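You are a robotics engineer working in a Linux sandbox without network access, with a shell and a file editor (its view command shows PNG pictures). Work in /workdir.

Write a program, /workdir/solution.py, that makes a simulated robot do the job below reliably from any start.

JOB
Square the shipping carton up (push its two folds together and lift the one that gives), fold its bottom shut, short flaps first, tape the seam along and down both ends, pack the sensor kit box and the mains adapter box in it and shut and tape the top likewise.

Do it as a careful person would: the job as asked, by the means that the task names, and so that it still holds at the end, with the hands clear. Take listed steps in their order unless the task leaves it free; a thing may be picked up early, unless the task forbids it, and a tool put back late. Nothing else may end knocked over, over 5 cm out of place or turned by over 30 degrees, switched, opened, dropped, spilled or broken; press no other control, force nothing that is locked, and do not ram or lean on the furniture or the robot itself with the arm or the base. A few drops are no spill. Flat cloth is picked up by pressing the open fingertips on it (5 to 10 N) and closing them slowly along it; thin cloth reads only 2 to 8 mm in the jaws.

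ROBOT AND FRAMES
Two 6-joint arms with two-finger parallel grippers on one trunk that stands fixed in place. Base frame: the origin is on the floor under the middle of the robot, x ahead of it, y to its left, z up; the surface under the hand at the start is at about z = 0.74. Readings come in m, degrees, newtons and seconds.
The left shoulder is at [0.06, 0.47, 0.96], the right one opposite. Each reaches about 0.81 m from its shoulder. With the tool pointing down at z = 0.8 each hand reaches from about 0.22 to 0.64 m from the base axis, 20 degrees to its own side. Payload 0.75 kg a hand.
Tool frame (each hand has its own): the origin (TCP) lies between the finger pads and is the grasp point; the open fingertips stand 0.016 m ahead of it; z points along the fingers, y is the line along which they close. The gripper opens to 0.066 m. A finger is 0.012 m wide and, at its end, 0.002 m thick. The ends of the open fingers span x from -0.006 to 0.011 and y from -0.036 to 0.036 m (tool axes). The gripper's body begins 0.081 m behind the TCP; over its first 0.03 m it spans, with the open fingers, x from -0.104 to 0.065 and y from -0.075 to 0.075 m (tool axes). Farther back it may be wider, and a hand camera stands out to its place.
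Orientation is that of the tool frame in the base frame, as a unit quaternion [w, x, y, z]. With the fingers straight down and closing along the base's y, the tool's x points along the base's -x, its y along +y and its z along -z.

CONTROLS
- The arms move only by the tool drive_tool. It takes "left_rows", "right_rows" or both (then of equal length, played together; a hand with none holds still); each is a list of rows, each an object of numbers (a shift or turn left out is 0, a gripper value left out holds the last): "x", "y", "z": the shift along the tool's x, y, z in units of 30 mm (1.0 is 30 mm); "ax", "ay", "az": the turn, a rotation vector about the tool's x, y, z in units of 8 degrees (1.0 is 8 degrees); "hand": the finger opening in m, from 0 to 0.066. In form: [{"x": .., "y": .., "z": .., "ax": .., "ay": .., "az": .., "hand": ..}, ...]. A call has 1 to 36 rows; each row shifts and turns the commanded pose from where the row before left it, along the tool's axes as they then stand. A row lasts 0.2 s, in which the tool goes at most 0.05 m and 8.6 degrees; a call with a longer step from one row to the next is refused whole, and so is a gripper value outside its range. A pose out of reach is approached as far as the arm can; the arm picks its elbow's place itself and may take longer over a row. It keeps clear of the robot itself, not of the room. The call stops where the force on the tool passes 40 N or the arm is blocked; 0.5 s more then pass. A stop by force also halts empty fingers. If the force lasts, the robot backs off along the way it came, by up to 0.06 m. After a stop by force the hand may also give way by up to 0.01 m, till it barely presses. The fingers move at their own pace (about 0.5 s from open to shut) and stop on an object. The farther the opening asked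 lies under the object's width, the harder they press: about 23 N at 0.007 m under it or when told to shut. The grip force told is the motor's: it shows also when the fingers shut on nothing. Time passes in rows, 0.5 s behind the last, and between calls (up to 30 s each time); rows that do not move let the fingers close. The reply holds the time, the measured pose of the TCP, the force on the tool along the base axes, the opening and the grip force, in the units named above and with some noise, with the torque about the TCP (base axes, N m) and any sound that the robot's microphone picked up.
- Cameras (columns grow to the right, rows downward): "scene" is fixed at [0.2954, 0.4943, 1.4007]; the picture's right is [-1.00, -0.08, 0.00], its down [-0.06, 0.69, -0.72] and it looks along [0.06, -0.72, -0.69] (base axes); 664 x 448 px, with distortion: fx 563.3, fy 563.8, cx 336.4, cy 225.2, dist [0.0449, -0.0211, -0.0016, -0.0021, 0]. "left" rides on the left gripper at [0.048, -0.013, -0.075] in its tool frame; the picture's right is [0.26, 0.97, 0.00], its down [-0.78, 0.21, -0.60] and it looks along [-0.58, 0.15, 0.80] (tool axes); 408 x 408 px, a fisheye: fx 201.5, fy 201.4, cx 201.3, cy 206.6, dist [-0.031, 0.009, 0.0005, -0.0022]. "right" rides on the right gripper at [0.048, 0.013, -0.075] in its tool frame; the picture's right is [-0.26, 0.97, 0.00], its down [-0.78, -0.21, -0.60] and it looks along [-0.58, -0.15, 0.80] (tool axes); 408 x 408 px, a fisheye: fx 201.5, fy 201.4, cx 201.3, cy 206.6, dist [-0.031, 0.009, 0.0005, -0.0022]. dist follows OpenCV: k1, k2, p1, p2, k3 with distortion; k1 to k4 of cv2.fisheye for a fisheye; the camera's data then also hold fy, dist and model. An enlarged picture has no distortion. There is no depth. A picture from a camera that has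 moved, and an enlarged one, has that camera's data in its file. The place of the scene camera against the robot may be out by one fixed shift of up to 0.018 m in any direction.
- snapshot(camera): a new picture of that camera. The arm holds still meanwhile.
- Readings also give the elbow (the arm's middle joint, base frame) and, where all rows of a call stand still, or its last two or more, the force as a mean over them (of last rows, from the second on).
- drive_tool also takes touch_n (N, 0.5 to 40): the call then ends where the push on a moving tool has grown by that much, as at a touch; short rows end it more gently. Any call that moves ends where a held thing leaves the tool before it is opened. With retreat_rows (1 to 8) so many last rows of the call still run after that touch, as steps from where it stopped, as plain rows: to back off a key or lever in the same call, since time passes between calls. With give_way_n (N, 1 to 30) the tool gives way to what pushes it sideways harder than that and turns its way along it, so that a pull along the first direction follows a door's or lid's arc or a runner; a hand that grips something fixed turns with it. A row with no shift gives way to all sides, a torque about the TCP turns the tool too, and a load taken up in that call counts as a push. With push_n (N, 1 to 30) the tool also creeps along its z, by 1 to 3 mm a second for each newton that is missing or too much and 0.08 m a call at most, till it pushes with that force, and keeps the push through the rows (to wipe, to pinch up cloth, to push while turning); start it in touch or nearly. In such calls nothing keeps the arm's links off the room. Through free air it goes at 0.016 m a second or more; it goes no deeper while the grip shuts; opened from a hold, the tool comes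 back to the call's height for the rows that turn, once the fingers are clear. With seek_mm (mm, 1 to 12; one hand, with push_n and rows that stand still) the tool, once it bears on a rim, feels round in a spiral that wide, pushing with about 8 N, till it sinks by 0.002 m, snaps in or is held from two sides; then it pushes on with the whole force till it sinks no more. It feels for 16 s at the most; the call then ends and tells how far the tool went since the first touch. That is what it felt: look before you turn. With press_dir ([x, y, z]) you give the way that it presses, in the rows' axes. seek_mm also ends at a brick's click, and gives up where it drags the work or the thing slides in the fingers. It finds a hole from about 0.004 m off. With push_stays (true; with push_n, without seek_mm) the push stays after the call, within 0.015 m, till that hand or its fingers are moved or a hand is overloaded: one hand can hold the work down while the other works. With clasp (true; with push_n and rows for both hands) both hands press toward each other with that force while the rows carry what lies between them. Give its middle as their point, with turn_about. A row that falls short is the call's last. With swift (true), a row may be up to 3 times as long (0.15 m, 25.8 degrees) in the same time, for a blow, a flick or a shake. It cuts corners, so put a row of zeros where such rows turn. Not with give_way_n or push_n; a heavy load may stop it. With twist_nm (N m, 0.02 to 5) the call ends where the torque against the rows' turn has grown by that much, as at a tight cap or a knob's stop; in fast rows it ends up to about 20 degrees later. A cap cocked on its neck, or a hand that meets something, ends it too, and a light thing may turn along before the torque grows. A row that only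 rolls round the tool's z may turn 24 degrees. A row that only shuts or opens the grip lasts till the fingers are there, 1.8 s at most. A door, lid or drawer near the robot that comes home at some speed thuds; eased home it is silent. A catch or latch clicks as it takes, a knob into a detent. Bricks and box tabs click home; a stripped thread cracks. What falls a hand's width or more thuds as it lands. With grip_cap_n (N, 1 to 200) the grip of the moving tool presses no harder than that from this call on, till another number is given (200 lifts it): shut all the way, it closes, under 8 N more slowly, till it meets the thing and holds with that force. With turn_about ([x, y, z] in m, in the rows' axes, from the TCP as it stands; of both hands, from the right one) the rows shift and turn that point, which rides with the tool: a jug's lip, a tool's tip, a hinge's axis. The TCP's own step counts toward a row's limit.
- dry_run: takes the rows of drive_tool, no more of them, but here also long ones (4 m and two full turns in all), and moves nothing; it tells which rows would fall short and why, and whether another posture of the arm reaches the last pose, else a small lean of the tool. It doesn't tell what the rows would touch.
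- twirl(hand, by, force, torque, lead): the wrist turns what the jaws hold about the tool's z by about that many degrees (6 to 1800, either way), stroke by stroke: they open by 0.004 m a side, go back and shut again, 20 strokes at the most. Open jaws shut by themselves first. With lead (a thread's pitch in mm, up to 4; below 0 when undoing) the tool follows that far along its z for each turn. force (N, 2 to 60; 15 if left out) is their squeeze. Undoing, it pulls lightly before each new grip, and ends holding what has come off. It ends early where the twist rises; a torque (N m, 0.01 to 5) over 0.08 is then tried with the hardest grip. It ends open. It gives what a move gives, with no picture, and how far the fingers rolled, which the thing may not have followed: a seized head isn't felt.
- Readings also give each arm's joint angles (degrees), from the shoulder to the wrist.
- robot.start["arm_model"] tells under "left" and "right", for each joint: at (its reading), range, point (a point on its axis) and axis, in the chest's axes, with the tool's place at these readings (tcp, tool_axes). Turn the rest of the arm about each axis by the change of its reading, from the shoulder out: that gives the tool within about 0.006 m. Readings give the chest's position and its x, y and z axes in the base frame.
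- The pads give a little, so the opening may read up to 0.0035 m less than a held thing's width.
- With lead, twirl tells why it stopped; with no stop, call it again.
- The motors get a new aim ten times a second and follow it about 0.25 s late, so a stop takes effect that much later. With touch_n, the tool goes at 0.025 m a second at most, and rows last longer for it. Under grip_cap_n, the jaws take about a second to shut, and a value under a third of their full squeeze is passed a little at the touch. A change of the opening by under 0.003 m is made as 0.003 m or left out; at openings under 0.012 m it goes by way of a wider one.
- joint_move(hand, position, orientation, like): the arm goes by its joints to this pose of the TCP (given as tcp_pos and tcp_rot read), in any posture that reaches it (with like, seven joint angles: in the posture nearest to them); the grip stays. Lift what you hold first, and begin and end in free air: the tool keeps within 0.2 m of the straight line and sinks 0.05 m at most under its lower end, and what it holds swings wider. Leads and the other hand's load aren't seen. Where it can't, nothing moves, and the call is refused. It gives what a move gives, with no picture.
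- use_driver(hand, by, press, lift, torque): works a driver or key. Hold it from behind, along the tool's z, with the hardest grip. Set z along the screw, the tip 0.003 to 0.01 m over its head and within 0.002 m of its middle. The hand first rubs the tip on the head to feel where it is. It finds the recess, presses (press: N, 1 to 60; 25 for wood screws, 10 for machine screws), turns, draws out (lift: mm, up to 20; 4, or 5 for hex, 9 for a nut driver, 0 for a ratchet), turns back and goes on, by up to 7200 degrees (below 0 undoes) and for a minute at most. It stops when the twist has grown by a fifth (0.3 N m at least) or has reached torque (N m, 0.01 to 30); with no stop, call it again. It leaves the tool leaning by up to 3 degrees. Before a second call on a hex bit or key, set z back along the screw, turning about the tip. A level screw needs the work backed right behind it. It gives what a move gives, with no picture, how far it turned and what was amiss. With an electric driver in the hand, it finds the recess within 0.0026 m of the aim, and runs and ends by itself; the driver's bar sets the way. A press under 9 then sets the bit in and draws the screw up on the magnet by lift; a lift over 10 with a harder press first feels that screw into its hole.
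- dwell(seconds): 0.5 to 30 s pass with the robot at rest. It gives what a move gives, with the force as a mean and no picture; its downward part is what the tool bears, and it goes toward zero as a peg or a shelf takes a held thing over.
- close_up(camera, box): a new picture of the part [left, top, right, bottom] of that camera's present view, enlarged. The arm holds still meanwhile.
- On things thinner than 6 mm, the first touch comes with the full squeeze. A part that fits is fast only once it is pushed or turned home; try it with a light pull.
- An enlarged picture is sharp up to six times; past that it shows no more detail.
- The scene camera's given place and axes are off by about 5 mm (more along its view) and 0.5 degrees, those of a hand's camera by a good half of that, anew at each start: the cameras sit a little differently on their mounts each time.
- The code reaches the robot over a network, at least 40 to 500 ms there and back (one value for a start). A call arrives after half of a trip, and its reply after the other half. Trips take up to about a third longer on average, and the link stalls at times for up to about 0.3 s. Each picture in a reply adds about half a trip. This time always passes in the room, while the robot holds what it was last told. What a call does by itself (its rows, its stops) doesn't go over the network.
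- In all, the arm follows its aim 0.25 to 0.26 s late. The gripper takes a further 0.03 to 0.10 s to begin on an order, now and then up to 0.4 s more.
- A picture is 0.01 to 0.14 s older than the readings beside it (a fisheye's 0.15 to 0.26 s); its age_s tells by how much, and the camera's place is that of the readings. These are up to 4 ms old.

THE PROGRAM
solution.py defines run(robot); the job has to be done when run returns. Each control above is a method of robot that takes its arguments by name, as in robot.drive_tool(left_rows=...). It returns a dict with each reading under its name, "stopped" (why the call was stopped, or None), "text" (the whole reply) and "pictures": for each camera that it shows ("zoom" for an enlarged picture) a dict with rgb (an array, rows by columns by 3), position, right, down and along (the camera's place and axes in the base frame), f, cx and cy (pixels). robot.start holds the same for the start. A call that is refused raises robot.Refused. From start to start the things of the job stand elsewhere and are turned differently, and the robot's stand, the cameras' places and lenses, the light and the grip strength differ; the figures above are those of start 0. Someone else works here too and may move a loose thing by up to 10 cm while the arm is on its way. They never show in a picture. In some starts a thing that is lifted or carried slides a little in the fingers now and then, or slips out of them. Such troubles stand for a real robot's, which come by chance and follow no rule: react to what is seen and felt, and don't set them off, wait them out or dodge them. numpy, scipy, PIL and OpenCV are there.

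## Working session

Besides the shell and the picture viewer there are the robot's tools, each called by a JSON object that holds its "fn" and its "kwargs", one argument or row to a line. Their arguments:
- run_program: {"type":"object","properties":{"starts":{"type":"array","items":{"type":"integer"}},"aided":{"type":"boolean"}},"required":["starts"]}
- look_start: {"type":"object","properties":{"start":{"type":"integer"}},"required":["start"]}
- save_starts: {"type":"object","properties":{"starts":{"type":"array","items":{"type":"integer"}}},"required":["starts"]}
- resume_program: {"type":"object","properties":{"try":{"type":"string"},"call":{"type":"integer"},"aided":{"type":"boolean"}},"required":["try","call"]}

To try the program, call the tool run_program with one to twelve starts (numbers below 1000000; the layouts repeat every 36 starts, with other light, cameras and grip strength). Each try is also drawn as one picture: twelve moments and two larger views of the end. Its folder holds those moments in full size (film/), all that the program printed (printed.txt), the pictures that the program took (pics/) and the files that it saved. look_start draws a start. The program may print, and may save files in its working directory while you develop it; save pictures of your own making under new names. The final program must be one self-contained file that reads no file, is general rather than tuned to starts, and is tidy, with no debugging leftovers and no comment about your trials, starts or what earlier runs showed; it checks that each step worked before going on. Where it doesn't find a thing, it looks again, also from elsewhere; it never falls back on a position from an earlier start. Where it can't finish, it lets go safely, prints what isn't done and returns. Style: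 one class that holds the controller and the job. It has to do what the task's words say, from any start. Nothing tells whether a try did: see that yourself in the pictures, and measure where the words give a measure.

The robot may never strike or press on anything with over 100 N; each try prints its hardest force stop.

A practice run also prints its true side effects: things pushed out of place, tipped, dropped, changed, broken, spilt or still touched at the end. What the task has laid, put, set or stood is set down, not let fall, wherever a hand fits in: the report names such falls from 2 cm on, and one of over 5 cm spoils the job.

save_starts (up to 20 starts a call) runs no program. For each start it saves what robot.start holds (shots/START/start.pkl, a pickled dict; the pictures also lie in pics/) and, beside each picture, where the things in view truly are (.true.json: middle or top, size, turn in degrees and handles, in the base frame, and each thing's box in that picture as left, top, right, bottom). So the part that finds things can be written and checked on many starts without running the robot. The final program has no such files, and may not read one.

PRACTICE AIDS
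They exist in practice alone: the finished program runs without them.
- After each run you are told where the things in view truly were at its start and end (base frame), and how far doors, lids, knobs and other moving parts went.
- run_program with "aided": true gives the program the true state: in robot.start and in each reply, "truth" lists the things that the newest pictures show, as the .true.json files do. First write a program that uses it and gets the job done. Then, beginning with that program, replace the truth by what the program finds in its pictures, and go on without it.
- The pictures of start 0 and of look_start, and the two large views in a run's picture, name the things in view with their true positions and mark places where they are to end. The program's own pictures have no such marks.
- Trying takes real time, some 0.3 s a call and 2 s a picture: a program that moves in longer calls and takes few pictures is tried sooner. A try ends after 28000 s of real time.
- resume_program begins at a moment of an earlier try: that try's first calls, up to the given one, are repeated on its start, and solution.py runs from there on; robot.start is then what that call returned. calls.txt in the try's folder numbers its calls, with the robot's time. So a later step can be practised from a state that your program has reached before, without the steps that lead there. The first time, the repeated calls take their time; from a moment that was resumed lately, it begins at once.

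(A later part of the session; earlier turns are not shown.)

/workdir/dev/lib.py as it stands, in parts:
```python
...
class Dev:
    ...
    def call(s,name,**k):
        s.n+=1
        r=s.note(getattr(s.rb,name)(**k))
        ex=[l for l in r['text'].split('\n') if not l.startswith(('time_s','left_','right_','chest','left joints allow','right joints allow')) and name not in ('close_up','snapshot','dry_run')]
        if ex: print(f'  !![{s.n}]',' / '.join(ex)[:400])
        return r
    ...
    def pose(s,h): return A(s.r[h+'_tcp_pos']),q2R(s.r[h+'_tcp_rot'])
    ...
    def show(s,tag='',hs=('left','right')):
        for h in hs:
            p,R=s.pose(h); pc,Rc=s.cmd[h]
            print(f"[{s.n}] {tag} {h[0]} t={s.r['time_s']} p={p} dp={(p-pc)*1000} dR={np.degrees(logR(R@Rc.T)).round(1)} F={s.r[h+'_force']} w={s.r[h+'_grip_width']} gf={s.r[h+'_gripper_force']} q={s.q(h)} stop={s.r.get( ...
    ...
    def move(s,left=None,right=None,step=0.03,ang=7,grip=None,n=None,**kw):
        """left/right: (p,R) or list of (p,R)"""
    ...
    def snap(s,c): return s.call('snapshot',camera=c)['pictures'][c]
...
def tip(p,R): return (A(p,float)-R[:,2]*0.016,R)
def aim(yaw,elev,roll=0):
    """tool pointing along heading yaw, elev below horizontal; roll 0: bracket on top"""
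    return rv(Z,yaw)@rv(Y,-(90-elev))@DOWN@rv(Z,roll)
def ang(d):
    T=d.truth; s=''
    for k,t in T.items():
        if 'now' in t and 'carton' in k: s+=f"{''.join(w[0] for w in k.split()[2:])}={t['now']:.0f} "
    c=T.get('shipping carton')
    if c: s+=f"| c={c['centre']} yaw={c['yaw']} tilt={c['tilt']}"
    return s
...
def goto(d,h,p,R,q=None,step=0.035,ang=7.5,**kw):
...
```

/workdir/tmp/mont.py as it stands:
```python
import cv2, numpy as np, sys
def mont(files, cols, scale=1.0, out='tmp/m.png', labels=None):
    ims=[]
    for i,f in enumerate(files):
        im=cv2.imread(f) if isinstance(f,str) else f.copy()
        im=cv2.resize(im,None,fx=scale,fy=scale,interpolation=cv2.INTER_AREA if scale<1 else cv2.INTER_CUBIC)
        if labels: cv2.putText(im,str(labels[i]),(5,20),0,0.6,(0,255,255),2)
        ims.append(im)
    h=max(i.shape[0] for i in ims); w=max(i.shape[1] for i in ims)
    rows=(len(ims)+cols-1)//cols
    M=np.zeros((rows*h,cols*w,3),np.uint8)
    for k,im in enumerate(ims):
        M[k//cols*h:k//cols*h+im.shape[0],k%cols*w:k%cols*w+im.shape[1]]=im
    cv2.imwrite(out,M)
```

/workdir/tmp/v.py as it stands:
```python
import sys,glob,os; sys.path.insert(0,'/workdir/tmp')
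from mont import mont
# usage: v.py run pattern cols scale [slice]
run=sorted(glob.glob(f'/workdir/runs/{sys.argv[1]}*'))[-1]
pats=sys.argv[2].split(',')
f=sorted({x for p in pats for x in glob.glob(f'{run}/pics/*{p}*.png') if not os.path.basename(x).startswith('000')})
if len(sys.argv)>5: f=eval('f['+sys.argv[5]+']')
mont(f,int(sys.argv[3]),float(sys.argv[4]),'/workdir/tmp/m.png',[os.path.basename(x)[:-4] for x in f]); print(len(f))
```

```bash
cd /workdir; ls runs/016*; ls runs/016*/pics runs/016*/film; cat runs/016*/printed.txt | cut -c1-260; cat runs/016*/calls.txt | cut -c1-200
```

```text
calls.txt
film
film.png
pics
printed.txt
solution.py
runs/016_start9/film:
00_0s.png
01_5s.png
02_11s.png
03_11s.png
04_17s.png
05_24s.png
06_32s.png
07_38s.png
08_44s.png
09_53s.png
10_62s.png
11_67s.png

runs/016_start9/pics:
000_left.json
000_left.png
000_right.json
000_right.png
000_scene.json
000_scene.png
005_scene.json
005_scene.png
008_left.json
008_left.png
009_right.json
009_right.png
019_scene.json
019_scene.png
020_right.json
020_right.png
[5] down l t=15.4 p=[0.4229 0.0788 0.7548] dp=[1.9    0.4863 8.4863] dR=[-0.6  0.1  0.3] F=[-8.3, 9.7, 11.0] w=0.0652 gf=0.0 q=[  34.5   44.9   96.9   79.    36.8 -121.6] stop=None
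[5] down r t=15.4 p=[ 0.4507 -0.341   0.7575] dp=[-0.3     4.5115  8.3728] dR=[ 1.3  0.2 -0.3] F=[-6.4, -3.1, 15.6] w=0.0659 gf=0.6 q=[   4.7   34.   110.3   45.4   43.  -120.9] stop=None
[8] push l t=19.5 p=[0.4392 0.0593 0.7548] dp=[18.2    12.9863  8.4863] dR=[-0.7 -0.4  2.2] F=[-2.8, 6.7, 6.3] w=0.0659 gf=0.0 q=[  35.7   47.3   91.3   76.9   35.2 -116.2] stop=None
[8] push r t=19.5 p=[ 0.46   -0.3287  0.7577] dp=[  9.     -20.1885   6.5728] dR=[ 0.5 -0.3 -2.8] F=[-4.4, -14.7, 16.0] w=0.0659 gf=0.1 q=[   6.7   34.3  109.1   45.7   41.  -117.2] stop=None
bbf=0 lbf=0 fbf=0 rbf=-0 bw=178 lw=2 rw=2 ltf=0 btf=0 ftf=0 rtf=-0 | c=[0.45, -0.06, 0.742] yaw=-90.0 tilt=0
[9] th10 r t=21.6 p=[ 0.4559 -0.3266  0.7663] dp=[  4.9    -20.7245  -9.0645] dR=[-0.   0.5 -2.1] F=[1.6, -9.6, -4.4] w=0.0659 gf=0.2 q=[   8.2   32.6  108.9   40.2   41.7 -111.1] stop=None
bbf=0 lbf=0 fbf=0 rbf=-0 bw=178 lw=2 rw=2 ltf=0 btf=0 ftf=0 rtf=-0 | c=[0.449, -0.062, 0.743] yaw=-90.0 tilt=1
[10] th20 r t=23.7 p=[ 0.454  -0.3246  0.7885] dp=[  3.     -25.4998 -10.3531] dR=[-0.4  0.7 -2.3] F=[-0.8, -11.7, -3.2] w=0.0659 gf=0.0 q=[   9.6   28.9  108.9   34.5   43.4 -103.7] stop=None
bbf=0 lbf=0 fbf=0 rbf=-0 bw=178 lw=2 rw=2 ltf=0 btf=0 ftf=0 rtf=-0 | c=[0.449, -0.062, 0.75] yaw=-90.0 tilt=4
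[11] th30 r t=25.9 p=[ 0.4569 -0.3211  0.811 ] dp=[  5.9    -32.7245  -9.8867] dR=[-0.9  0.8 -2.2] F=[0.5, -15.0, -1.1] w=0.0659 gf=0.1 q=[ 11.2  26.1 107.1  28.5  46.1 -96.1] stop=None
bbf=0 lbf=0 fbf=0 rbf=-0 bw=178 lw=2 rw=2 ltf=0 btf=0 ftf=0 rtf=-0 | c=[0.449, -0.061, 0.756] yaw=-90.0 tilt=8
[12] th45 r t=28.4 p=[ 0.46   -0.2962  0.8453] dp=[  9.     -30.6086  -4.4759] dR=[-0.8  0.5 -2.6] F=[-1.8, -14.3, 3.8] w=0.0657 gf=0.1 q=[ 15.9  23.1 103.   21.8  50.8 -84.8] stop=None
bbf=0 lbf=0 fbf=0 rbf=-0 bw=144 lw=36 rw=36 ltf=0 btf=0 ftf=0 rtf=-0 | c=[0.449, -0.063, 0.742] yaw=-90.0 tilt=0
[13] th60 r t=31.1 p=[ 0.4628 -0.2663  0.8758] dp=[ 11.8    -30.1589   3.8337] dR=[-0.9 -0.3 -2.4] F=[-5.5, -14.8, 11.2] w=0.0659 gf=0.1 q=[ 21.2  21.9  97.4  15.5  55.7 -74.6] stop=None
bbf=0 lbf=0 fbf=0 rbf=-0 bw=128 lw=52 rw=52 ltf=0 btf=0 ftf=0 rtf=-0 | c=[0.45, -0.063, 0.742] yaw=-90.0 tilt=0
[16] th60 l t=34.1 p=[0.4389 0.058  0.7548] dp=[17.9    11.6863  8.4863] dR=[-0.6 -0.4  1.9] F=[-3.3, 12.0, 12.1] w=0.0654 gf=0.2 q=[  35.8   47.4   91.    76.6   35.3 -116. ] stop=None
[16] th60 r t=34.1 p=[ 0.4624 -0.2633  0.8783] dp=[ 11.4    -23.6589   0.2715] dR=[-0.5 -0.4 -2.3] F=[0.0, -9.6, 6.0] w=0.0659 gf=0.1 q=[ 21.5  21.7  97.2  15.8  55.9 -74.6] stop=None
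bbf=0 lbf=0 fbf=0 rbf=-0 bw=126 lw=54 rw=54 ltf=0 btf=0 ftf=0 rtf=-0 | c=[0.45, -0.063, 0.742] yaw=-90.0 tilt=0
[17] back r t=38.3 p=[ 0.4562 -0.326   0.7804] dp=[ 5.2    -8.3068  2.9517] dR=[-0.  -0.2 -1.3] F=[0.3, -5.7, 2.6] w=0.0659 gf=0.0 q=[   8.2   30.4  109.1   39.1   42.8 -110.3] stop=None
bbf=0 lbf=0 fbf=0 rbf=-0 bw=171 lw=9 rw=9 ltf=0 btf=0 ftf=0 rtf=-0 | c=[0.45, -0.063, 0.742] yaw=-90.0 tilt=0
[18] th90 l t=44.0 p=[0.4353 0.0534 0.7549] dp=[14.3     7.0863  8.5863] dR=[-0.6 -0.6  1.6] F=[-0.7, 5.7, 6.9] w=0.0659 gf=0.1 q=[  36.5   47.5   91.    76.8   35.  -116.1] stop=None
[18] th90 r t=44.0 p=[ 0.4554 -0.1672  0.9087] dp=[ 4.4    -3.3626 10.7219] dR=[ 1.3 -0.7 -0.8] F=[-3.7, -5.1, 7.8] w=0.0659 gf=0.0 q=[ 36.2  29.3  77.    3.2  70.5 -54. ] stop=None
bbf=0 lbf=0 fbf=0 rbf=-0 bw=85 lw=95 rw=95 ltf=0 btf=0 ftf=0 rtf=-0 | c=[0.452, -0.072, 0.742] yaw=-90.0 tilt=0
[19] back r t=48.2 p=[ 0.4603 -0.2963  0.8567] dp=[  9.3    -13.0963   8.1841] dR=[-0.  -1.2 -1.2] F=[1.3, -8.6, 9.1] w=0.0659 gf=0.0 q=[ 15.2  21.2 104.   23.8  50.5 -88.5] stop=None
bbf=0 lbf=0 fbf=0 rbf=-0 bw=138 lw=42 rw=42 ltf=0 btf=0 ftf=0 rtf=-0 | c=[0.452, -0.071, 0.742] yaw=-89.0 tilt=0
[20] th105 l t=53.1 p=[0.4408 0.058  0.7556] dp=[19.8    11.6863  9.2863] dR=[-1.  -0.3  2.3] F=[-2.0, 12.7, 8.9] w=0.0659 gf=0.0 q=[  35.7   47.5   90.9   77.2   35.4 -116.2] stop=None
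[20] th105 r t=53.1 p=[ 0.4629 -0.1435  0.9053] dp=[ 11.9    -18.8661  12.2627] dR=[-0.3 -0.4 -1.7] F=[-9.0, -15.0, 10.3] w=0.0659 gf=0.0 q=[ 40.1  37.6  63.3  -2.9  81.  -47.8] stop=None
bbf=0 lbf=0 fbf=0 rbf=-0 bw=77 lw=103 rw=103 ltf=0 btf=0 ftf=0 rtf=-0 | c=[0.454, -0.073, 0.742] yaw=-90.0 tilt=0
[21] back r t=57.3 p=[ 0.4559 -0.2589  0.8895] dp=[ 4.9    -5.431  14.2534] dR=[ 0.4 -1.1  0.1] F=[-3.8, -7.2, 16.7] w=0.0659 gf=0.1 q=[ 21.5  19.7  98.4  18.1  56.2 -78.2] stop=None
bbf=0 lbf=0 fbf=0 rbf=-0 bw=117 lw=63 rw=63 ltf=0 btf=0 ftf=0 rtf=-0 | c=[0.45, -0.077, 0.742] yaw=-90.0 tilt=0
[22] th120 l t=62.2 p=[0.4397 0.0559 0.7547] dp=[18.7     9.5863  8.3863] dR=[-0.9 -0.4  2.1] F=[1.2, 7.5, 3.6] w=0.0657 gf=0.1 q=[  36.    47.6   90.7   77.1   35.2 -116.2] stop=None
[22] th120 r t=62.2 p=[ 0.4655 -0.1089  0.8841] dp=[ 14.5    -19.7945   5.5872] dR=[-1.  -0.  -0.8] F=[-9.0, -17.1, 5.2] w=0.0659 gf=0.0 q=[ 43.3  46.9  50.5  -4.4  86.8 -45.6] stop=None
bbf=0 lbf=0 fbf=0 rbf=-0 bw=53 lw=127 rw=127 ltf=0 btf=0 ftf=1 rtf=-0 | c=[0.457, -0.091, 0.745] yaw=-89.0 tilt=2
[23] back r t=66.4 p=[ 0.456  -0.2114  0.9075] dp=[ 5.      5.956  13.8401] dR=[ 1.4 -1.7 -0. ] F=[2.8, 0.4, 12.9] w=0.0657 gf=0.0 q=[ 28.9  22.1  90.   11.5  60.9 -66.2] stop=None
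bbf=0 lbf=0 fbf=0 rbf=-0 bw=93 lw=87 rw=87 ltf=0 btf=0 ftf=3 rtf=-0 | c=[0.445, -0.089, 0.745] yaw=-92.0 tilt=3
1 5.3 s drive_tool
2 11.0 s drive_tool
3 11.4 s snapshot
4 13.2 s drive_tool
5 15.4 s drive_tool
6 15.9 s snapshot
7 16.6 s snapshot
8 19.5 s drive_tool
9 21.6 s drive_tool
10 23.7 s drive_tool
11 25.9 s drive_tool
12 28.4 s drive_tool
13 31.1 s drive_tool
14 31.5 s snapshot
15 32.1 s snapshot
16 34.1 s drive_tool
17 38.3 s drive_tool
18 44.0 s drive_tool
19 48.2 s drive_tool
20 53.1 s drive_tool
21 57.3 s drive_tool
22 62.2 s drive_tool
23 66.4 s drive_tool
```

View /workdir/runs/016_start9/film.png

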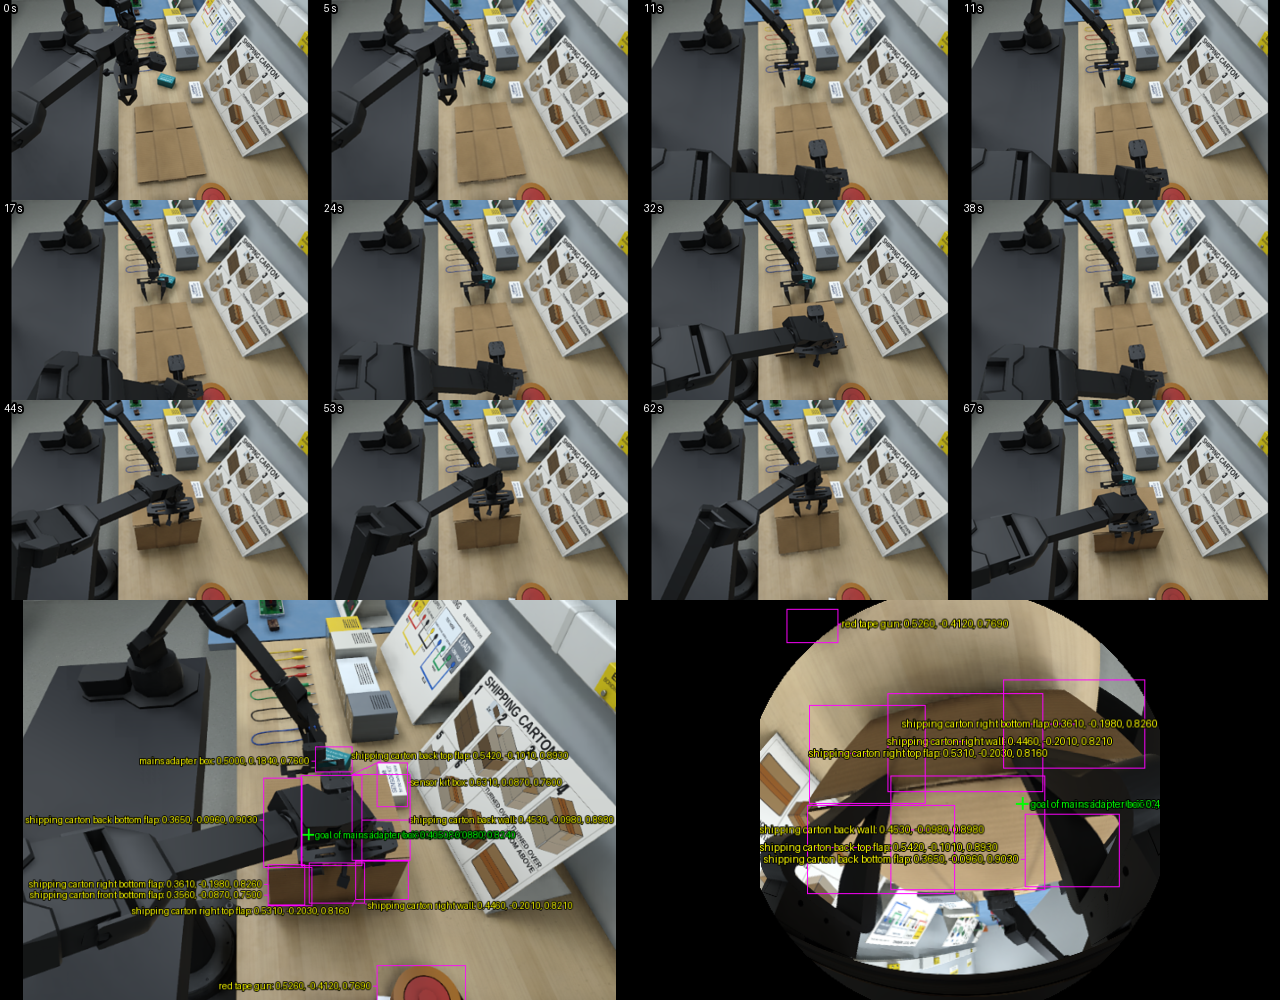

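```bash
cd /workdir; python3 tmp/v.py 016 left,right,scene 3 1.0; cat shots/9/pics/000_scene.true.json | python3 -c "
import json,sys
d=json.load(sys.stdin)
for t in (d if isinstance(d,list) else d.get('things',d)): print(t)
" | cut -c1-420
```

```text
5
{'name': 'sensor kit box', 'centre': [0.631, 0.087, 0.76], 'size': [0.11, 0.054, 0.04], 'yaw': 86.0, 'tilt': 0, 'foot_top_z': [0.74, 0.78], 'box': [396, 182, 430, 232]}
{'name': 'shipping carton inside', 'top': [0.406, -0.058, 0.818], 'size': [0.198, 0.138], 'yaw': -90.0}
{'name': 'mains adapter box', 'centre': [0.5, 0.184, 0.76], 'size': [0.082, 0.05, 0.04], 'yaw': 149.0, 'tilt': 0, 'foot_top_z': [0.74, 0.78], 'box': [326, 164, 368, 199]}
{'name': 'shipping carton back bottom flap', 'centre': [0.36, -0.208, 0.751], 'handles': [[0.33, -0.242, 0.751]], 'moves': 'turns', 'axis': [-0.01, -1.0, 0.0], 'pivot': [0.398, -0.208, 0.751], 'now': 0.0, 'shut_open': [90.0, 0.0], 'box': [277, 295, 329, 410]}
{'name': 'shipping carton left bottom flap', 'centre': [0.366, -0.028, 0.748], 'handles': [[0.336, -0.052, 0.749]], 'moves': 'turns', 'axis': [-0.01, -1.0, 0.03], 'pivot': [0.404, -0.028, 0.748], 'now': 0.0, 'shut_open': [90.0, 0.0], 'box': [276, 236, 319, 297]}
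{'name': 'shipping carton front bottom flap', 'centre': [0.361, -0.058, 0.742], 'handles': [[0.332, -0.024, 0.742]], 'moves': 'turns', 'axis': [0.01, 1.0, 0.0], 'pivot': [0.4, -0.058, 0.742], 'now': 0.0, 'shut_open': [90.0, 0.0], 'box': [275, 240, 317, 300]}
{'name': 'blue patch lead', 'centre': [0.363, 0.322, 0.743], 'corners': [[0.3, 0.337, 0.742], [0.301, 0.302, 0.742], [0.441, 0.298, 0.746], [0.441, 0.346, 0.746]], 'top_z': 0.746, 'box': [286, 155, 316, 160]}
{'name': 'shipping carton right bottom flap', 'centre': [0.364, -0.238, 0.744], 'handles': [[0.334, -0.214, 0.744]], 'moves': 'turns', 'axis': [0.01, 1.0, -0.03], 'pivot': [0.402, -0.238, 0.744], 'now': -0.0, 'shut_open': [90.0, 0.0], 'box': [286, 404, 329, 411]}
{'name': 'shipping carton back wall', 'centre': [0.449, -0.209, 0.751], 'moves': 'turns', 'axis': [-1.0, 0.01, 0.0], 'pivot': [0.448, -0.314, 0.749], 'now': 178.0, 'shut_open': [90.0, 0.0], 'box': [316, 288, 392, 406]}
{'name': 'shipping carton left wall', 'centre': [0.45, -0.029, 0.748], 'moves': 'turns', 'axis': [-1.0, 0.01, 0.0], 'pivot': [0.45, -0.104, 0.749], 'now': 2.0, 'shut_open': [90.0, 0.0], 'box': [312, 230, 368, 293]}
{'name': 'blue patch plug', 'centre': [0.472, 0.298, 0.746], 'size': [0.012, 0.012, 0.046], 'yaw': -90.0, 'tilt': 90, 'foot_top_z': [0.74, 0.752]}
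{'name': 'shipping carton right wall', 'centre': [0.449, -0.239, 0.744], 'moves': 'turns', 'axis': [-1.0, 0.01, 0.0], 'pivot': [0.449, -0.164, 0.743], 'now': 2.0, 'shut_open': [90.0, 0.0], 'box': [332, 399, 389, 407]}
{'name': 'blue patch plug', 'centre': [0.472, 0.346, 0.746], 'size': [0.012, 0.012, 0.046], 'yaw': -90.0, 'tilt': 90, 'foot_top_z': [0.74, 0.752]}
{'name': 'shipping carton left top flap', 'centre': [0.535, -0.029, 0.748], 'handles': [[0.565, -0.03, 0.748]], 'moves': 'turns', 'axis': [0.01, 1.0, -0.03], 'pivot': [0.497, -0.029, 0.748], 'now': 0.0, 'shut_open': [90.0, 0.0], 'box': [356, 228, 405, 288]}
{'name': 'shipping carton back top flap', 'centre': [0.538, -0.209, 0.751], 'handles': [[0.568, -0.21, 0.751]], 'moves': 'turns', 'axis': [0.01, 1.0, 0.0], 'pivot': [0.5, -0.209, 0.751], 'now': 0.0, 'shut_open': [90.0, 0.0], 'box': [370, 285, 437, 396]}
{'name': 'shipping carton front top flap', 'centre': [0.539, -0.059, 0.742], 'handles': [[0.569, -0.06, 0.742]], 'moves': 'turns', 'axis': [-0.01, -1.0, 0.0], 'pivot': [0.501, -0.059, 0.742], 'now': 0.0, 'shut_open': [90.0, 0.0], 'box': [370, 229, 407, 289]}
```

```bash
cd /workdir; cat > solution.py <<'E'
import sys; sys.path.insert(0,'/workdir/dev')
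from lib import *
def run(robot):
    d=Dev(robot)
    d.snap('scene'); print(ang(d))
    p,R=d.pose('right')
    d.move(right=(p+[0,-0.01,0.06],R),step=0.03); d.show('up'); print(ang(d))
    for i in range(4):
        d.call('dwell',seconds=3); print(ang(d))
    d.snap('scene')
    p,R=d.pose('left')
    d.move(left=(p+[0,0.03,0.02],R),step=0.01); d.show('up'); print(ang(d))
    d.call('dwell',seconds=20); print(ang(d))
    d.snap('left')
E
```

```text
(no output)
```

{"fn": "resume_program", "kwargs": {
  "try": "016_start9",
  "call": 20,
  "aided": true
}}

```text
start 9: the program ran to its end; ended at 96 s after 10 calls; force stops 0; side effects: pk carton back is still touched; pk carton left is still touched; picture: runs/017_start9/film.png
truly, at the start (base frame, m): sensor kit box middle [0.631, 0.087, 0.76], turned 86.0 degrees; shipping carton inside top [0.406, -0.058, 0.818], turned -90.0 degrees; mains adapter box middle [0.5, 0.184, 0.76], turned 149.0 degrees; shipping carton back bottom flap middle [0.36, -0.208, 0.751], turned to 0.0 degrees (shut 90.0, open 0.0); shipping carton left bottom flap middle [0.366, -0.028, 0.748], turned to 0.0 degrees (shut 90.0, open 0.0); shipping carton front bottom flap middle [0.361, -0.058, 0.742], turned to 0.0 degrees (shut 90.0, open 0.0); blue patch lead middle [0.363, 0.322, 0.743]; shipping carton right bottom flap middle [0.364, -0.238, 0.744], turned to -0.0 degrees (shut 90.0, open 0.0); shipping carton back wall middle [0.449, -0.209, 0.751], turned to 178.0 degrees (shut 90.0, open 0.0); shipping carton left wall middle [0.45, -0.029, 0.748], turned to 2.0 degrees (shut 90.0, open 0.0); blue patch plug middle [0.472, 0.298, 0.746], turned -90.0 degrees; shipping carton right wall middle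 [0.449, -0.239, 0.744], turned to 2.0 degrees (shut 90.0, open 0.0); blue patch plug middle [0.472, 0.346, 0.746], turned -90.0 degrees; shipping carton left top flap middle [0.535, -0.029, 0.748], turned to 0.0 degrees (shut 90.0, open 0.0); shipping carton back top flap middle [0.538, -0.209, 0.751], turned to 0.0 degrees (shut 90.0, open 0.0); shipping carton front top flap middle [0.539, -0.059, 0.742], turned to 0.0 degrees (shut 90.0, open 0.0)
truly, at the end (base frame, m): shipping carton middle [0.456, -0.056, 0.761], turned -83.0 degrees; sensor kit box middle [0.631, 0.087, 0.76], turned 86.0 degrees; shipping carton left wall middle [0.442, 0.058, 0.818], turned to 86.8 degrees (shut 90.0, open 0.0); shipping carton left bottom flap middle [0.358, 0.047, 0.818], turned to 0.0 degrees (shut 90.0, open 0.0); shipping carton right wall middle [0.468, -0.15, 0.857], turned to 86.8 degrees (shut 90.0, open 0.0); shipping carton back wall middle [0.454, -0.036, 0.913], turned to 93.2 degrees (shut 90.0, open 0.0); shipping carton right bottom flap middle [0.384, -0.161, 0.857], turned to -0.0 degrees (shut 90.0, open 0.0); shipping carton left top flap middle [0.526, 0.068, 0.818], turned to 0.0 degrees (shut 90.0, open 0.0); shipping carton back bottom flap middle [0.365, -0.047, 0.913], turned to 0.0 degrees (shut 90.0, open 0.0); shipping carton right top flap middle [0.552, -0.14, 0.857], turned to -0.0 degrees (shut 90.0, open 0.0); shipping carton front bottom flap middle [0.368, -0.067, 0.762], turned to 0.6 degrees (shut 90.0, open 0.0); shipping carton back top flap middle [0.542, -0.025, 0.913], turned to 0.0 degrees (shut 90.0, open 0.0); shipping carton front top flap middle [0.544, -0.045, 0.761], turned to 0.5 degrees (shut 90.0, open 0.0); blue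 patch lead middle [0.363, 0.322, 0.743]; red tape gun middle [0.526, -0.412, 0.769], turned -12.0 degrees; black patch lead middle [0.363, 0.426, 0.743]
truly, parts that move: shipping carton back bottom flap turns from 90 (shut) to 0 (open) degrees: 0 at the start, 0 to 0 on the way, 0 at the end; shipping carton left bottom flap turns from 90 (shut) to 0 (open) degrees: 0 at the start, 0 to 0 on the way, 0 at the end; shipping carton front bottom flap turns from 90 (shut) to 0 (open) degrees: 0 at the start, 0 to 0.7 on the way, 0.6 at the end; shipping carton right bottom flap turns from 90 (shut) to 0 (open) degrees: -0 at the start, -0 to -0 on the way, -0 at the end; shipping carton back wall turns from 90 (shut) to 0 (open) degrees: 178 at the start, 76.3 to 178 on the way, 93.2 at the end; shipping carton left wall turns from 90 (shut) to 0 (open) degrees: 2 at the start, 2 to 103.7 on the way, 86.8 at the end; shipping carton right wall turns from 90 (shut) to 0 (open) degrees: 2 at the start, 2 to 103.7 on the way, 86.8 at the end; shipping carton left top flap turns from 90 (shut) to 0 (open) degrees: 0 at the start, 0 to 0 on the way, 0 at the end
lw=104 rw=104 lbf=0 bw=76 ltf=0 rtf=-0 rbf=-0 btf=0 bbf=0 fbf=0 ftf=0 
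[2] up l t=55.3 p=[0.4394 0.0549 0.7564] dp=[-1.3 -3.1  0.9] dR=[-0.3  0.  -0.1] F=[0.8, 6.1, 8.2] w=0.0659 gf=0.0 q=[  36.    47.5   90.8   77.5   35.2 -116.1] stop=None
[2] up r t=55.3 p=[ 0.4565 -0.1433  0.9408] dp=[ -6.4  10.5 -24.4] dR=[-0.8  1.5  0.1] F=[1.2, -0.8, -3.0] w=0.0659 gf=0.1 q=[ 40.4  36.7  58.1  -2.5  88.7 -47.9] stop=None
lw=93 rw=93 lbf=0 bw=87 ltf=0 rtf=-0 rbf=-0 btf=0 bbf=0 fbf=0 ftf=0 
lw=93 rw=93 lbf=0 bw=87 ltf=0 rtf=-0 rbf=-0 btf=0 bbf=0 fbf=0 ftf=0 
lw=92 rw=92 lbf=0 bw=88 ltf=0 rtf=-0 rbf=-0 btf=0 bbf=0 fbf=0 ftf=0 
lw=92 rw=92 lbf=0 bw=88 ltf=0 rtf=-0 rbf=-0 btf=0 bbf=0 fbf=0 ftf=0 
lw=92 rw=92 lbf=0 bw=88 ltf=0 rtf=-0 rbf=-0 btf=0 bbf=0 fbf=0 ftf=0 
[8] up l t=73.7 p=[0.417  0.0692 0.7608] dp=[-20.7 -13.7 -16. ] dR=[ 1.3  1.2 -2.1] F=[4.3, -4.4, -3.2] w=0.0659 gf=0.1 q=[  35.9   44.3   96.2   76.5   36.4 -117.5] stop=None
[8] up r t=73.7 p=[ 0.4534 -0.1385  0.9465] dp=[ -9.5  15.3 -18.7] dR=[-0.3  1.3  0.9] F=[-1.7, -1.9, -1.5] w=0.0659 gf=0.0 q=[ 40.9  36.3  57.6  -2.2  89.2 -48.3] stop=None
lw=88 rw=88 lbf=0 bw=92 ltf=0 rtf=-0 rbf=-0 btf=0 bbf=0 fbf=1 ftf=0 | c=[0.456, -0.058, 0.759] yaw=-83.0 tilt=10
lw=87 rw=87 lbf=0 bw=93 ltf=0 rtf=-0 rbf=-0 btf=0 bbf=0 fbf=1 ftf=0 | c=[0.456, -0.056, 0.761] yaw=-83.0 tilt=11
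```

View /workdir/runs/017_start9/film.png

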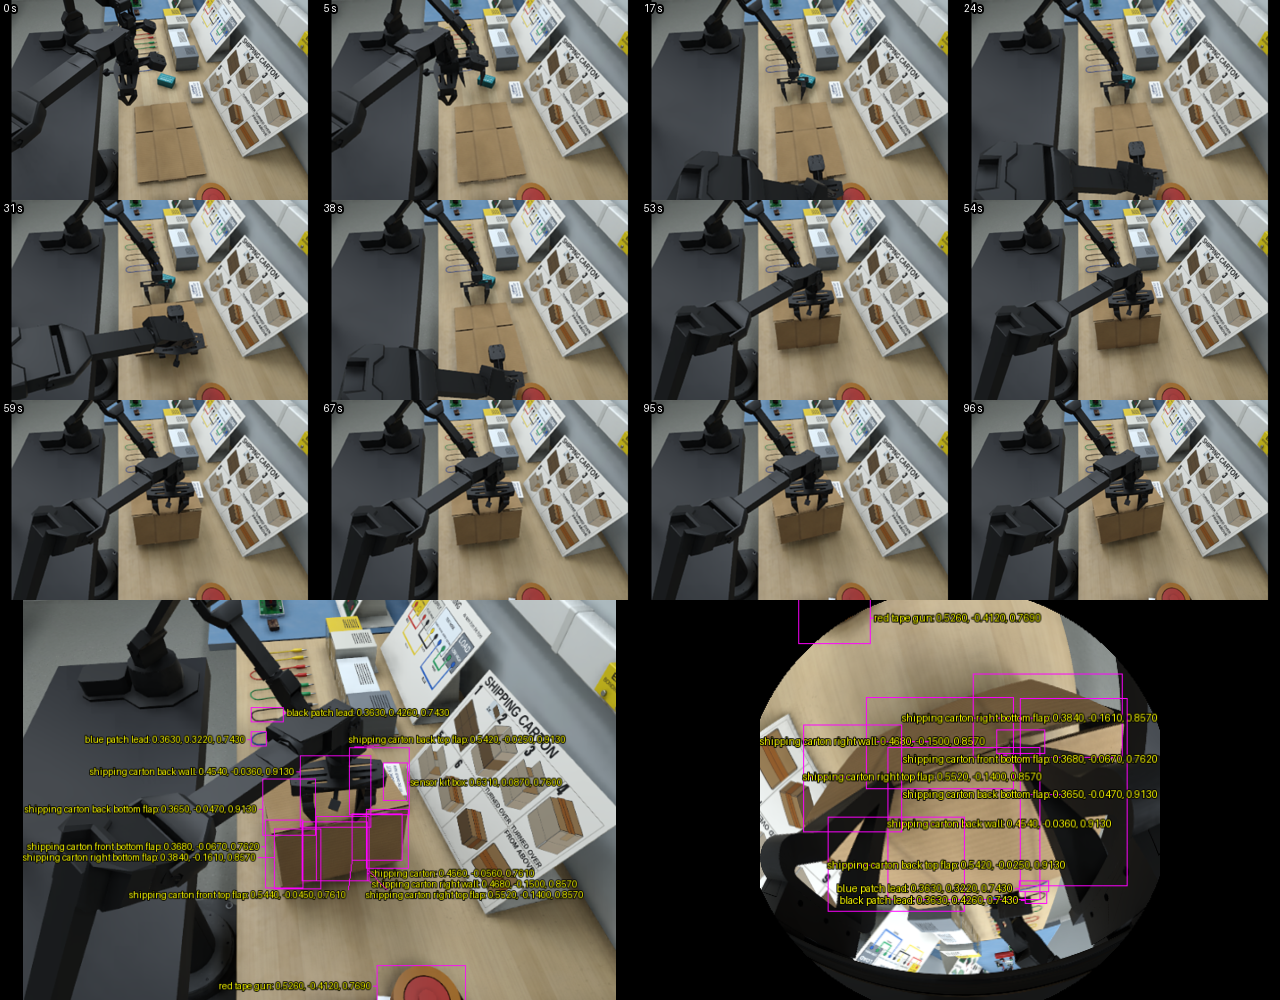

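```bash
cd /workdir; cat > solution.py <<'E'
import sys; sys.path.insert(0,'/workdir/dev')
from lib import *
def run(robot):
    d=Dev(robot)
    x=0.445; yl=-0.058+0.105; yh=-0.058-0.105
    RL=aim(-90,45)
    def arc(th,r=0.15,el=None,dz=-0.012):
        t=np.radians(th); el=el or np.interp(th,[0,60,110],[82,82,90])
        return tip([x,yh-r*np.cos(t),0.745+r*np.sin(t)+dz],aim(90,el))
    goto(d,'left',*tip([x-0.02,yl+0.03,0.83],RL),grip={'left':0.03})
    goto(d,'right',*tip([x,yh-0.175,0.83],aim(90,82)),grip={'right':0.03})
    d.snap('scene')
    d.move(left=tip([x-0.02,yl+0.02,0.76],RL),right=tip([x,yh-0.175,0.76],aim(90,82)))
    d.move(left=tip([x-0.02,yl+0.02,0.735],RL),right=tip([x,yh-0.175,0.733],aim(90,82)),step=0.005); d.show('down')
    d.move(left=tip([x-0.02,yl-0.02,0.735],RL),right=arc(0,0.13),step=0.005); d.show('push'); print(ang(d))
    cur=0
    for th,r in ((8,0.13),(15,0.132),(22,0.136),(30,0.14),(45,0.145),(60,0.145)):
        d.move(right=[arc(th,r)],step=0.006); cur=th; d.show(f'th{th}',['right']); print(ang(d))
    d.snap('scene'); d.snap('right')
    d.move(right=[arc(a,0.14) for a in np.linspace(60,100,6)[1:]],step=0.01); d.show(f'th100'); print(ang(d))
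    p,R=d.cmd['right']
    d.move(right=(p+[0,-0.08,0.04],R),step=0.01); d.show('off'); d.snap('scene'); print(ang(d))
    d.call('dwell',seconds=10); print(ang(d))
E
```

```text
(no output)
```

{"fn": "run_program", "kwargs": {
  "starts": [9],
  "aided": true
}}

```text
start 9: the program ran to its end; ended at 48 s after 18 calls; force stops 1, the hardest at 40 N; side effects: none; picture: runs/018_start9/film.png
truly, at the start (base frame, m): sensor kit box middle [0.631, 0.087, 0.76], turned 86.0 degrees; shipping carton inside top [0.406, -0.058, 0.818], turned -90.0 degrees; mains adapter box middle [0.5, 0.184, 0.76], turned 149.0 degrees; shipping carton back bottom flap middle [0.36, -0.208, 0.751], turned to 0.0 degrees (shut 90.0, open 0.0); shipping carton left bottom flap middle [0.366, -0.028, 0.748], turned to 0.0 degrees (shut 90.0, open 0.0); shipping carton front bottom flap middle [0.361, -0.058, 0.742], turned to 0.0 degrees (shut 90.0, open 0.0); blue patch lead middle [0.363, 0.322, 0.743]; shipping carton right bottom flap middle [0.364, -0.238, 0.744], turned to -0.0 degrees (shut 90.0, open 0.0); shipping carton back wall middle [0.449, -0.209, 0.751], turned to 178.0 degrees (shut 90.0, open 0.0); shipping carton left wall middle [0.45, -0.029, 0.748], turned to 2.0 degrees (shut 90.0, open 0.0); blue patch plug middle [0.472, 0.298, 0.746], turned -90.0 degrees; shipping carton right wall middle [0.449, -0.239, 0.744], turned to 2.0 degrees (shut 90.0, open 0.0); blue patch plug middle [0.472, 0.346, 0.746], turned -90.0 degrees; shipping carton left top flap middle [0.535, -0.029, 0.748], turned to 0.0 degrees (shut 90.0, open 0.0); shipping carton back top flap middle [0.538, -0.209, 0.751], turned to 0.0 degrees (shut 90.0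, open 0.0); shipping carton front top flap middle [0.539, -0.059, 0.742], turned to 0.0 degrees (shut 90.0, open 0.0)
truly, at the end (base frame, m): sensor kit box middle [0.631, 0.087, 0.76], turned 86.0 degrees; shipping carton inside top [0.429, -0.042, 0.819], turned -89.0 degrees; mains adapter box middle [0.5, 0.184, 0.76], turned 149.0 degrees; shipping carton left wall middle [0.473, -0.011, 0.748], turned to 2.0 degrees (shut 90.0, open 0.0); shipping carton left bottom flap middle [0.388, -0.012, 0.748], turned to 0.1 degrees (shut 90.0, open 0.0); shipping carton left top flap middle [0.558, -0.009, 0.748], turned to 0.2 degrees (shut 90.0, open 0.0); shipping carton front bottom flap middle [0.385, -0.043, 0.742], turned to -0.0 degrees (shut 90.0, open 0.0); shipping carton front top flap middle [0.562, -0.039, 0.742], turned to -0.1 degrees (shut 90.0, open 0.0); red tape gun middle [0.526, -0.412, 0.769], turned -12.0 degrees; shipping carton right wall middle [0.477, -0.221, 0.744], turned to 2.0 degrees (shut 90.0, open 0.0); blue patch plug middle [0.472, 0.298, 0.746], turned -90.0 degrees; shipping carton right bottom flap middle [0.392, -0.222, 0.744], turned to -0.1 degrees (shut 90.0, open 0.0); shipping carton back wall middle [0.476, -0.191, 0.751], turned to 178.0 degrees (shut 90.0, open 0.0); shipping carton right top flap middle [0.562, -0.219, 0.744], turned to -0.2 degrees (shut 90.0, open 0.0); shipping carton back bottom flap middle [0.388, -0.192, 0.751], turned to 0.4 degrees (shut 90.0, open 0.0); shipping carton back top flap middle [0.565, -0.189, 0.751], turned to 0.4 degrees (shut 90.0, open 0.0)
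truly, parts that move: shipping carton back bottom flap turns from 90 (shut) to 0 (open) degrees: 0 at the start, 0 to 0.4 on the way, 0.4 at the end; shipping carton left bottom flap turns from 90 (shut) to 0 (open) degrees: 0 at the start, 0 to 0.1 on the way, 0.1 at the end; shipping carton front bottom flap turns from 90 (shut) to 0 (open) degrees: 0 at the start, 0 to 0 on the way, -0 at the end; shipping carton right bottom flap turns from 90 (shut) to 0 (open) degrees: -0 at the start, -0.1 to -0 on the way, -0.1 at the end; shipping carton back wall turns from 90 (shut) to 0 (open) degrees: 178 at the start, 177.9 to 178 on the way, 178 at the end; shipping carton left wall turns from 90 (shut) to 0 (open) degrees: 2 at the start, 2 to 2.1 on the way, 2 at the end; shipping carton right wall turns from 90 (shut) to 0 (open) degrees: 2 at the start, 2 to 2.1 on the way, 2 at the end; shipping carton left top flap turns from 90 (shut) to 0 (open) degrees: 0 at the start, 0 to 0.2 on the way, 0.2 at the end
9.5  44.7 -76.3] stop=None
bbf=0 lbf=0 fbf=0 rbf=-0 bw=178 lw=2 rw=2 ltf=0 btf=0 ftf=0 rtf=-0 
  !![10] stops so far: 1, the hardest at 40 N
[10] th30 r t=24.8 p=[ 0.449  -0.3124  0.8081] dp=[  4.     -25.9297 -10.7443] dR=[-1.2  0.6 -2.1] F=[2.1, -9.5, -3.4] w=0.0272 gf=0.7 q=[ 19.   26.2 104.7   8.8  47.6 -74.8] stop=None
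bbf=0 lbf=0 fbf=0 rbf=-0 bw=178 lw=2 rw=2 ltf=0 btf=0 ftf=0 rtf=-0 
  !![11] stops so far: 1, the hardest at 40 N
[11] th45 r t=27.1 p=[ 0.4533 -0.304   0.8407] dp=[  8.3    -36.2427 -10.6748] dR=[-1.8  0.5 -2.9] F=[1.1, -13.0, -0.4] w=0.0272 gf=0.2 q=[ 20.2  23.5 101.6   7.2  53.2 -71.3] stop=None
bbf=0 lbf=0 fbf=0 rbf=-0 bw=178 lw=2 rw=2 ltf=0 btf=0 ftf=0 rtf=-0 
  !![12] stops so far: 1, the hardest at 40 N
[12] th60 r t=29.5 p=[ 0.462  -0.2908  0.8643] dp=[ 17.     -53.0732 -10.118 ] dR=[-3.   0.1 -3.4] F=[0.8, -18.6, 1.9] w=0.027 gf=0.1 q=[ 22.   23.1  96.8   5.2  58.1 -67.3] stop=None
bbf=0 lbf=0 fbf=0 rbf=-0 bw=178 lw=2 rw=2 ltf=0 btf=0 ftf=0 rtf=-0 
  !![15] stops so far: 2, the hardest at 40 N / stopped in row 6 (right hand): the arm was blocked (hand on something outside); the commanded pose is now the measured one
STOP stopped in row 6 (right hand): the arm was blocked (hand on something outside); the commanded pose is now the measured one
[15] th100 l t=33.0 p=[0.4641 0.0816 0.7554] dp=[22.  27.8  0.4] dR=[ 0.3 -0.2  2.5] F=[-1.9, 2.2, 1.6] w=0.03 gf=0.1 q=[  32.1   47.8   89.9   74.6   36.5 -114.9] stop=stopped in row 6 (right hand): the arm was blocked (hand on something outside); the commanded pose is now the measured one
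[15] th100 r t=33.0 p=[ 0.4775 -0.2746  0.8809] dp=[0. 0. 0.] dR=[0. 0. 0.] F=[4.6, 1.5, -0.6] w=0.027 gf=0.0 q=[ 24.4  25.   89.9   1.5  62.9 -61. ] stop=stopped in row 6 (right hand): the arm was blocked (hand on something outside); the commanded pose is now the measured one
bbf=0 lbf=0 fbf=0 rbf=-0 bw=178 lw=2 rw=2 ltf=0 btf=0 ftf=0 rtf=-0 
  !![16] stops so far: 2, the hardest at 40 N
[16] off l t=35.9 p=[0.4652 0.0815 0.7551] dp=[23.1 27.7  0.1] dR=[ 0.4 -0.3  2.7] F=[1.3, 0.0, -0.2] w=0.03 gf=0.0 q=[  32.1   47.8   89.9   74.6   36.3 -114.9] stop=None
[16] off r t=35.9 p=[ 0.4768 -0.352   0.9189] dp=[-0.7  2.6 -2. ] dR=[0.6 0.1 0.3] F=[5.5, 1.8, -1.4] w=0.027 gf=0.0 q=[ 14.7  17.5  94.1   2.5  66.5 -71.2] stop=None
bbf=0 lbf=0 fbf=-0 rbf=-0 bw=178 lw=2 rw=2 ltf=0 btf=0 ftf=-0 rtf=-0 
  !![18] stops so far: 2, the hardest at 40 N
bbf=0 lbf=0 fbf=-0 rbf=-0 bw=178 lw=2 rw=2 ltf=0 btf=0 ftf=-0 rtf=-0
```

```bash
cd /workdir; cut -c1-240 runs/018*/printed.txt | head -24
```

```text
[5] down l t=14.6 p=[0.4269 0.0788 0.7545] dp=[1.9    0.4863 8.1863] dR=[-0.5  0.3  0.1] F=[-7.4, 8.9, 9.7] w=0.0295 gf=0.0 q=[  34.1   45.4   95.8   77.7   37.2 -120.4] stop=None
[5] down r t=14.6 p=[ 0.4465 -0.3346  0.7571] dp=[1.5    5.6268 8.2557] dR=[ 0.8 -0.4 -0.2] F=[-4.6, -2.3, 12.9] w=0.0298 gf=0.0 q=[ 15.2  31.4 108.8  13.7  37.8 -85.4] stop=None
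  !![6] stops so far: 1, the hardest at 40 N / stopped in row 9 (right hand): the force on the tool passed its limit at 40 N (the readings are from after the stop); the commanded pose is now the measured one
STOP stopped in row 9 (right hand): the force on the tool passed its limit at 40 N (the readings are from after the stop); the commanded pose is now the measured one
[6] push l t=17.5 p=[0.4421 0.0538 0.755 ] dp=[0. 0. 0.] dR=[0. 0. 0.] F=[4.4, -5.6, -1.0] w=0.03 gf=0.9 q=[  35.9   48.2   89.3   75.6   35.9 -114.5] stop=stopped in row 9 (right hand): the force on the tool passed its limit at 40 N (the r
[6] push r t=17.5 p=[ 0.4484 -0.3327  0.7576] dp=[0. 0. 0.] dR=[0. 0. 0.] F=[-2.2, -0.1, 7.5] w=0.0291 gf=0.1 q=[ 15.9  32.2 106.9  11.6  40.3 -78.7] stop=stopped in row 9 (right hand): the force on the tool passed its limit at 40 N (the re
bbf=0 lbf=0 fbf=0 rbf=-0 bw=178 lw=2 rw=2 ltf=0 btf=0 ftf=0 rtf=-0 
  !![7] stops so far: 1, the hardest at 40 N
[7] th8 r t=19.8 p=[ 0.4485 -0.3188  0.7606] dp=[  3.5    -24.8384  -6.3368] dR=[-1.   0.6 -2.1] F=[-1.6, -9.1, -1.6] w=0.0272 gf=0.2 q=[ 18.   32.1 106.1  10.3  40.4 -77.6] stop=None
bbf=0 lbf=0 fbf=0 rbf=-0 bw=178 lw=2 rw=2 ltf=0 btf=0 ftf=0 rtf=-0 
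  !![8] stops so far: 1, the hardest at 40 N
[8] th15 r t=21.4 p=[ 0.4483 -0.3174  0.7729] dp=[  3.3    -24.671  -10.1084] dR=[-1.2  0.8 -2.2] F=[1.1, -7.4, -2.7] w=0.0272 gf=0.4 q=[ 18.3  30.5 105.9   9.8  42.4 -76.8] stop=None
bbf=0 lbf=0 fbf=0 rbf=-0 bw=178 lw=2 rw=2 ltf=0 btf=0 ftf=0 rtf=-0 
  !![9] stops so far: 1, the hardest at 40 N
[9] th22 r t=23.0 p=[ 0.4476 -0.3157  0.789 ] dp=[  2.6    -24.3762 -10.7908] dR=[-1.1  0.7 -1.9] F=[0.6, -8.9, -3.1] w=0.0272 gf=1.2 q=[ 18.5  28.3 105.7   9.5  44.7 -76.3] stop=None
bbf=0 lbf=0 fbf=0 rbf=-0 bw=178 lw=2 rw=2 ltf=0 btf=0 ftf=0 rtf=-0 
  !![10] stops so far: 1, the hardest at 40 N
[10] th30 r t=24.8 p=[ 0.449  -0.3124  0.8081] dp=[  4.     -25.9297 -10.7443] dR=[-1.2  0.6 -2.1] F=[2.1, -9.5, -3.4] w=0.0272 gf=0.7 q=[ 19.   26.2 104.7   8.8  47.6 -74.8] stop=None
bbf=0 lbf=0 fbf=0 rbf=-0 bw=178 lw=2 rw=2 ltf=0 btf=0 ftf=0 rtf=-0 
  !![11] stops so far: 1, the hardest at 40 N
[11] th45 r t=27.1 p=[ 0.4533 -0.304   0.8407] dp=[  8.3    -36.2427 -10.6748] dR=[-1.8  0.5 -2.9] F=[1.1, -13.0, -0.4] w=0.0272 gf=0.2 q=[ 20.2  23.5 101.6   7.2  53.2 -71.3] stop=None
bbf=0 lbf=0 fbf=0 rbf=-0 bw=178 lw=2 rw=2 ltf=0 btf=0 ftf=0 rtf=-0 
  !![12] stops so far: 1, the hardest at 40 N
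[12] th60 r t=29.5 p=[ 0.462  -0.2908  0.8643] dp=[ 17.     -53.0732 -10.118 ] dR=[-3.   0.1 -3.4] F=[0.8, -18.6, 1.9] w=0.027 gf=0.1 q=[ 22.   23.1  96.8   5.2  58.1 -67.3] stop=None
```

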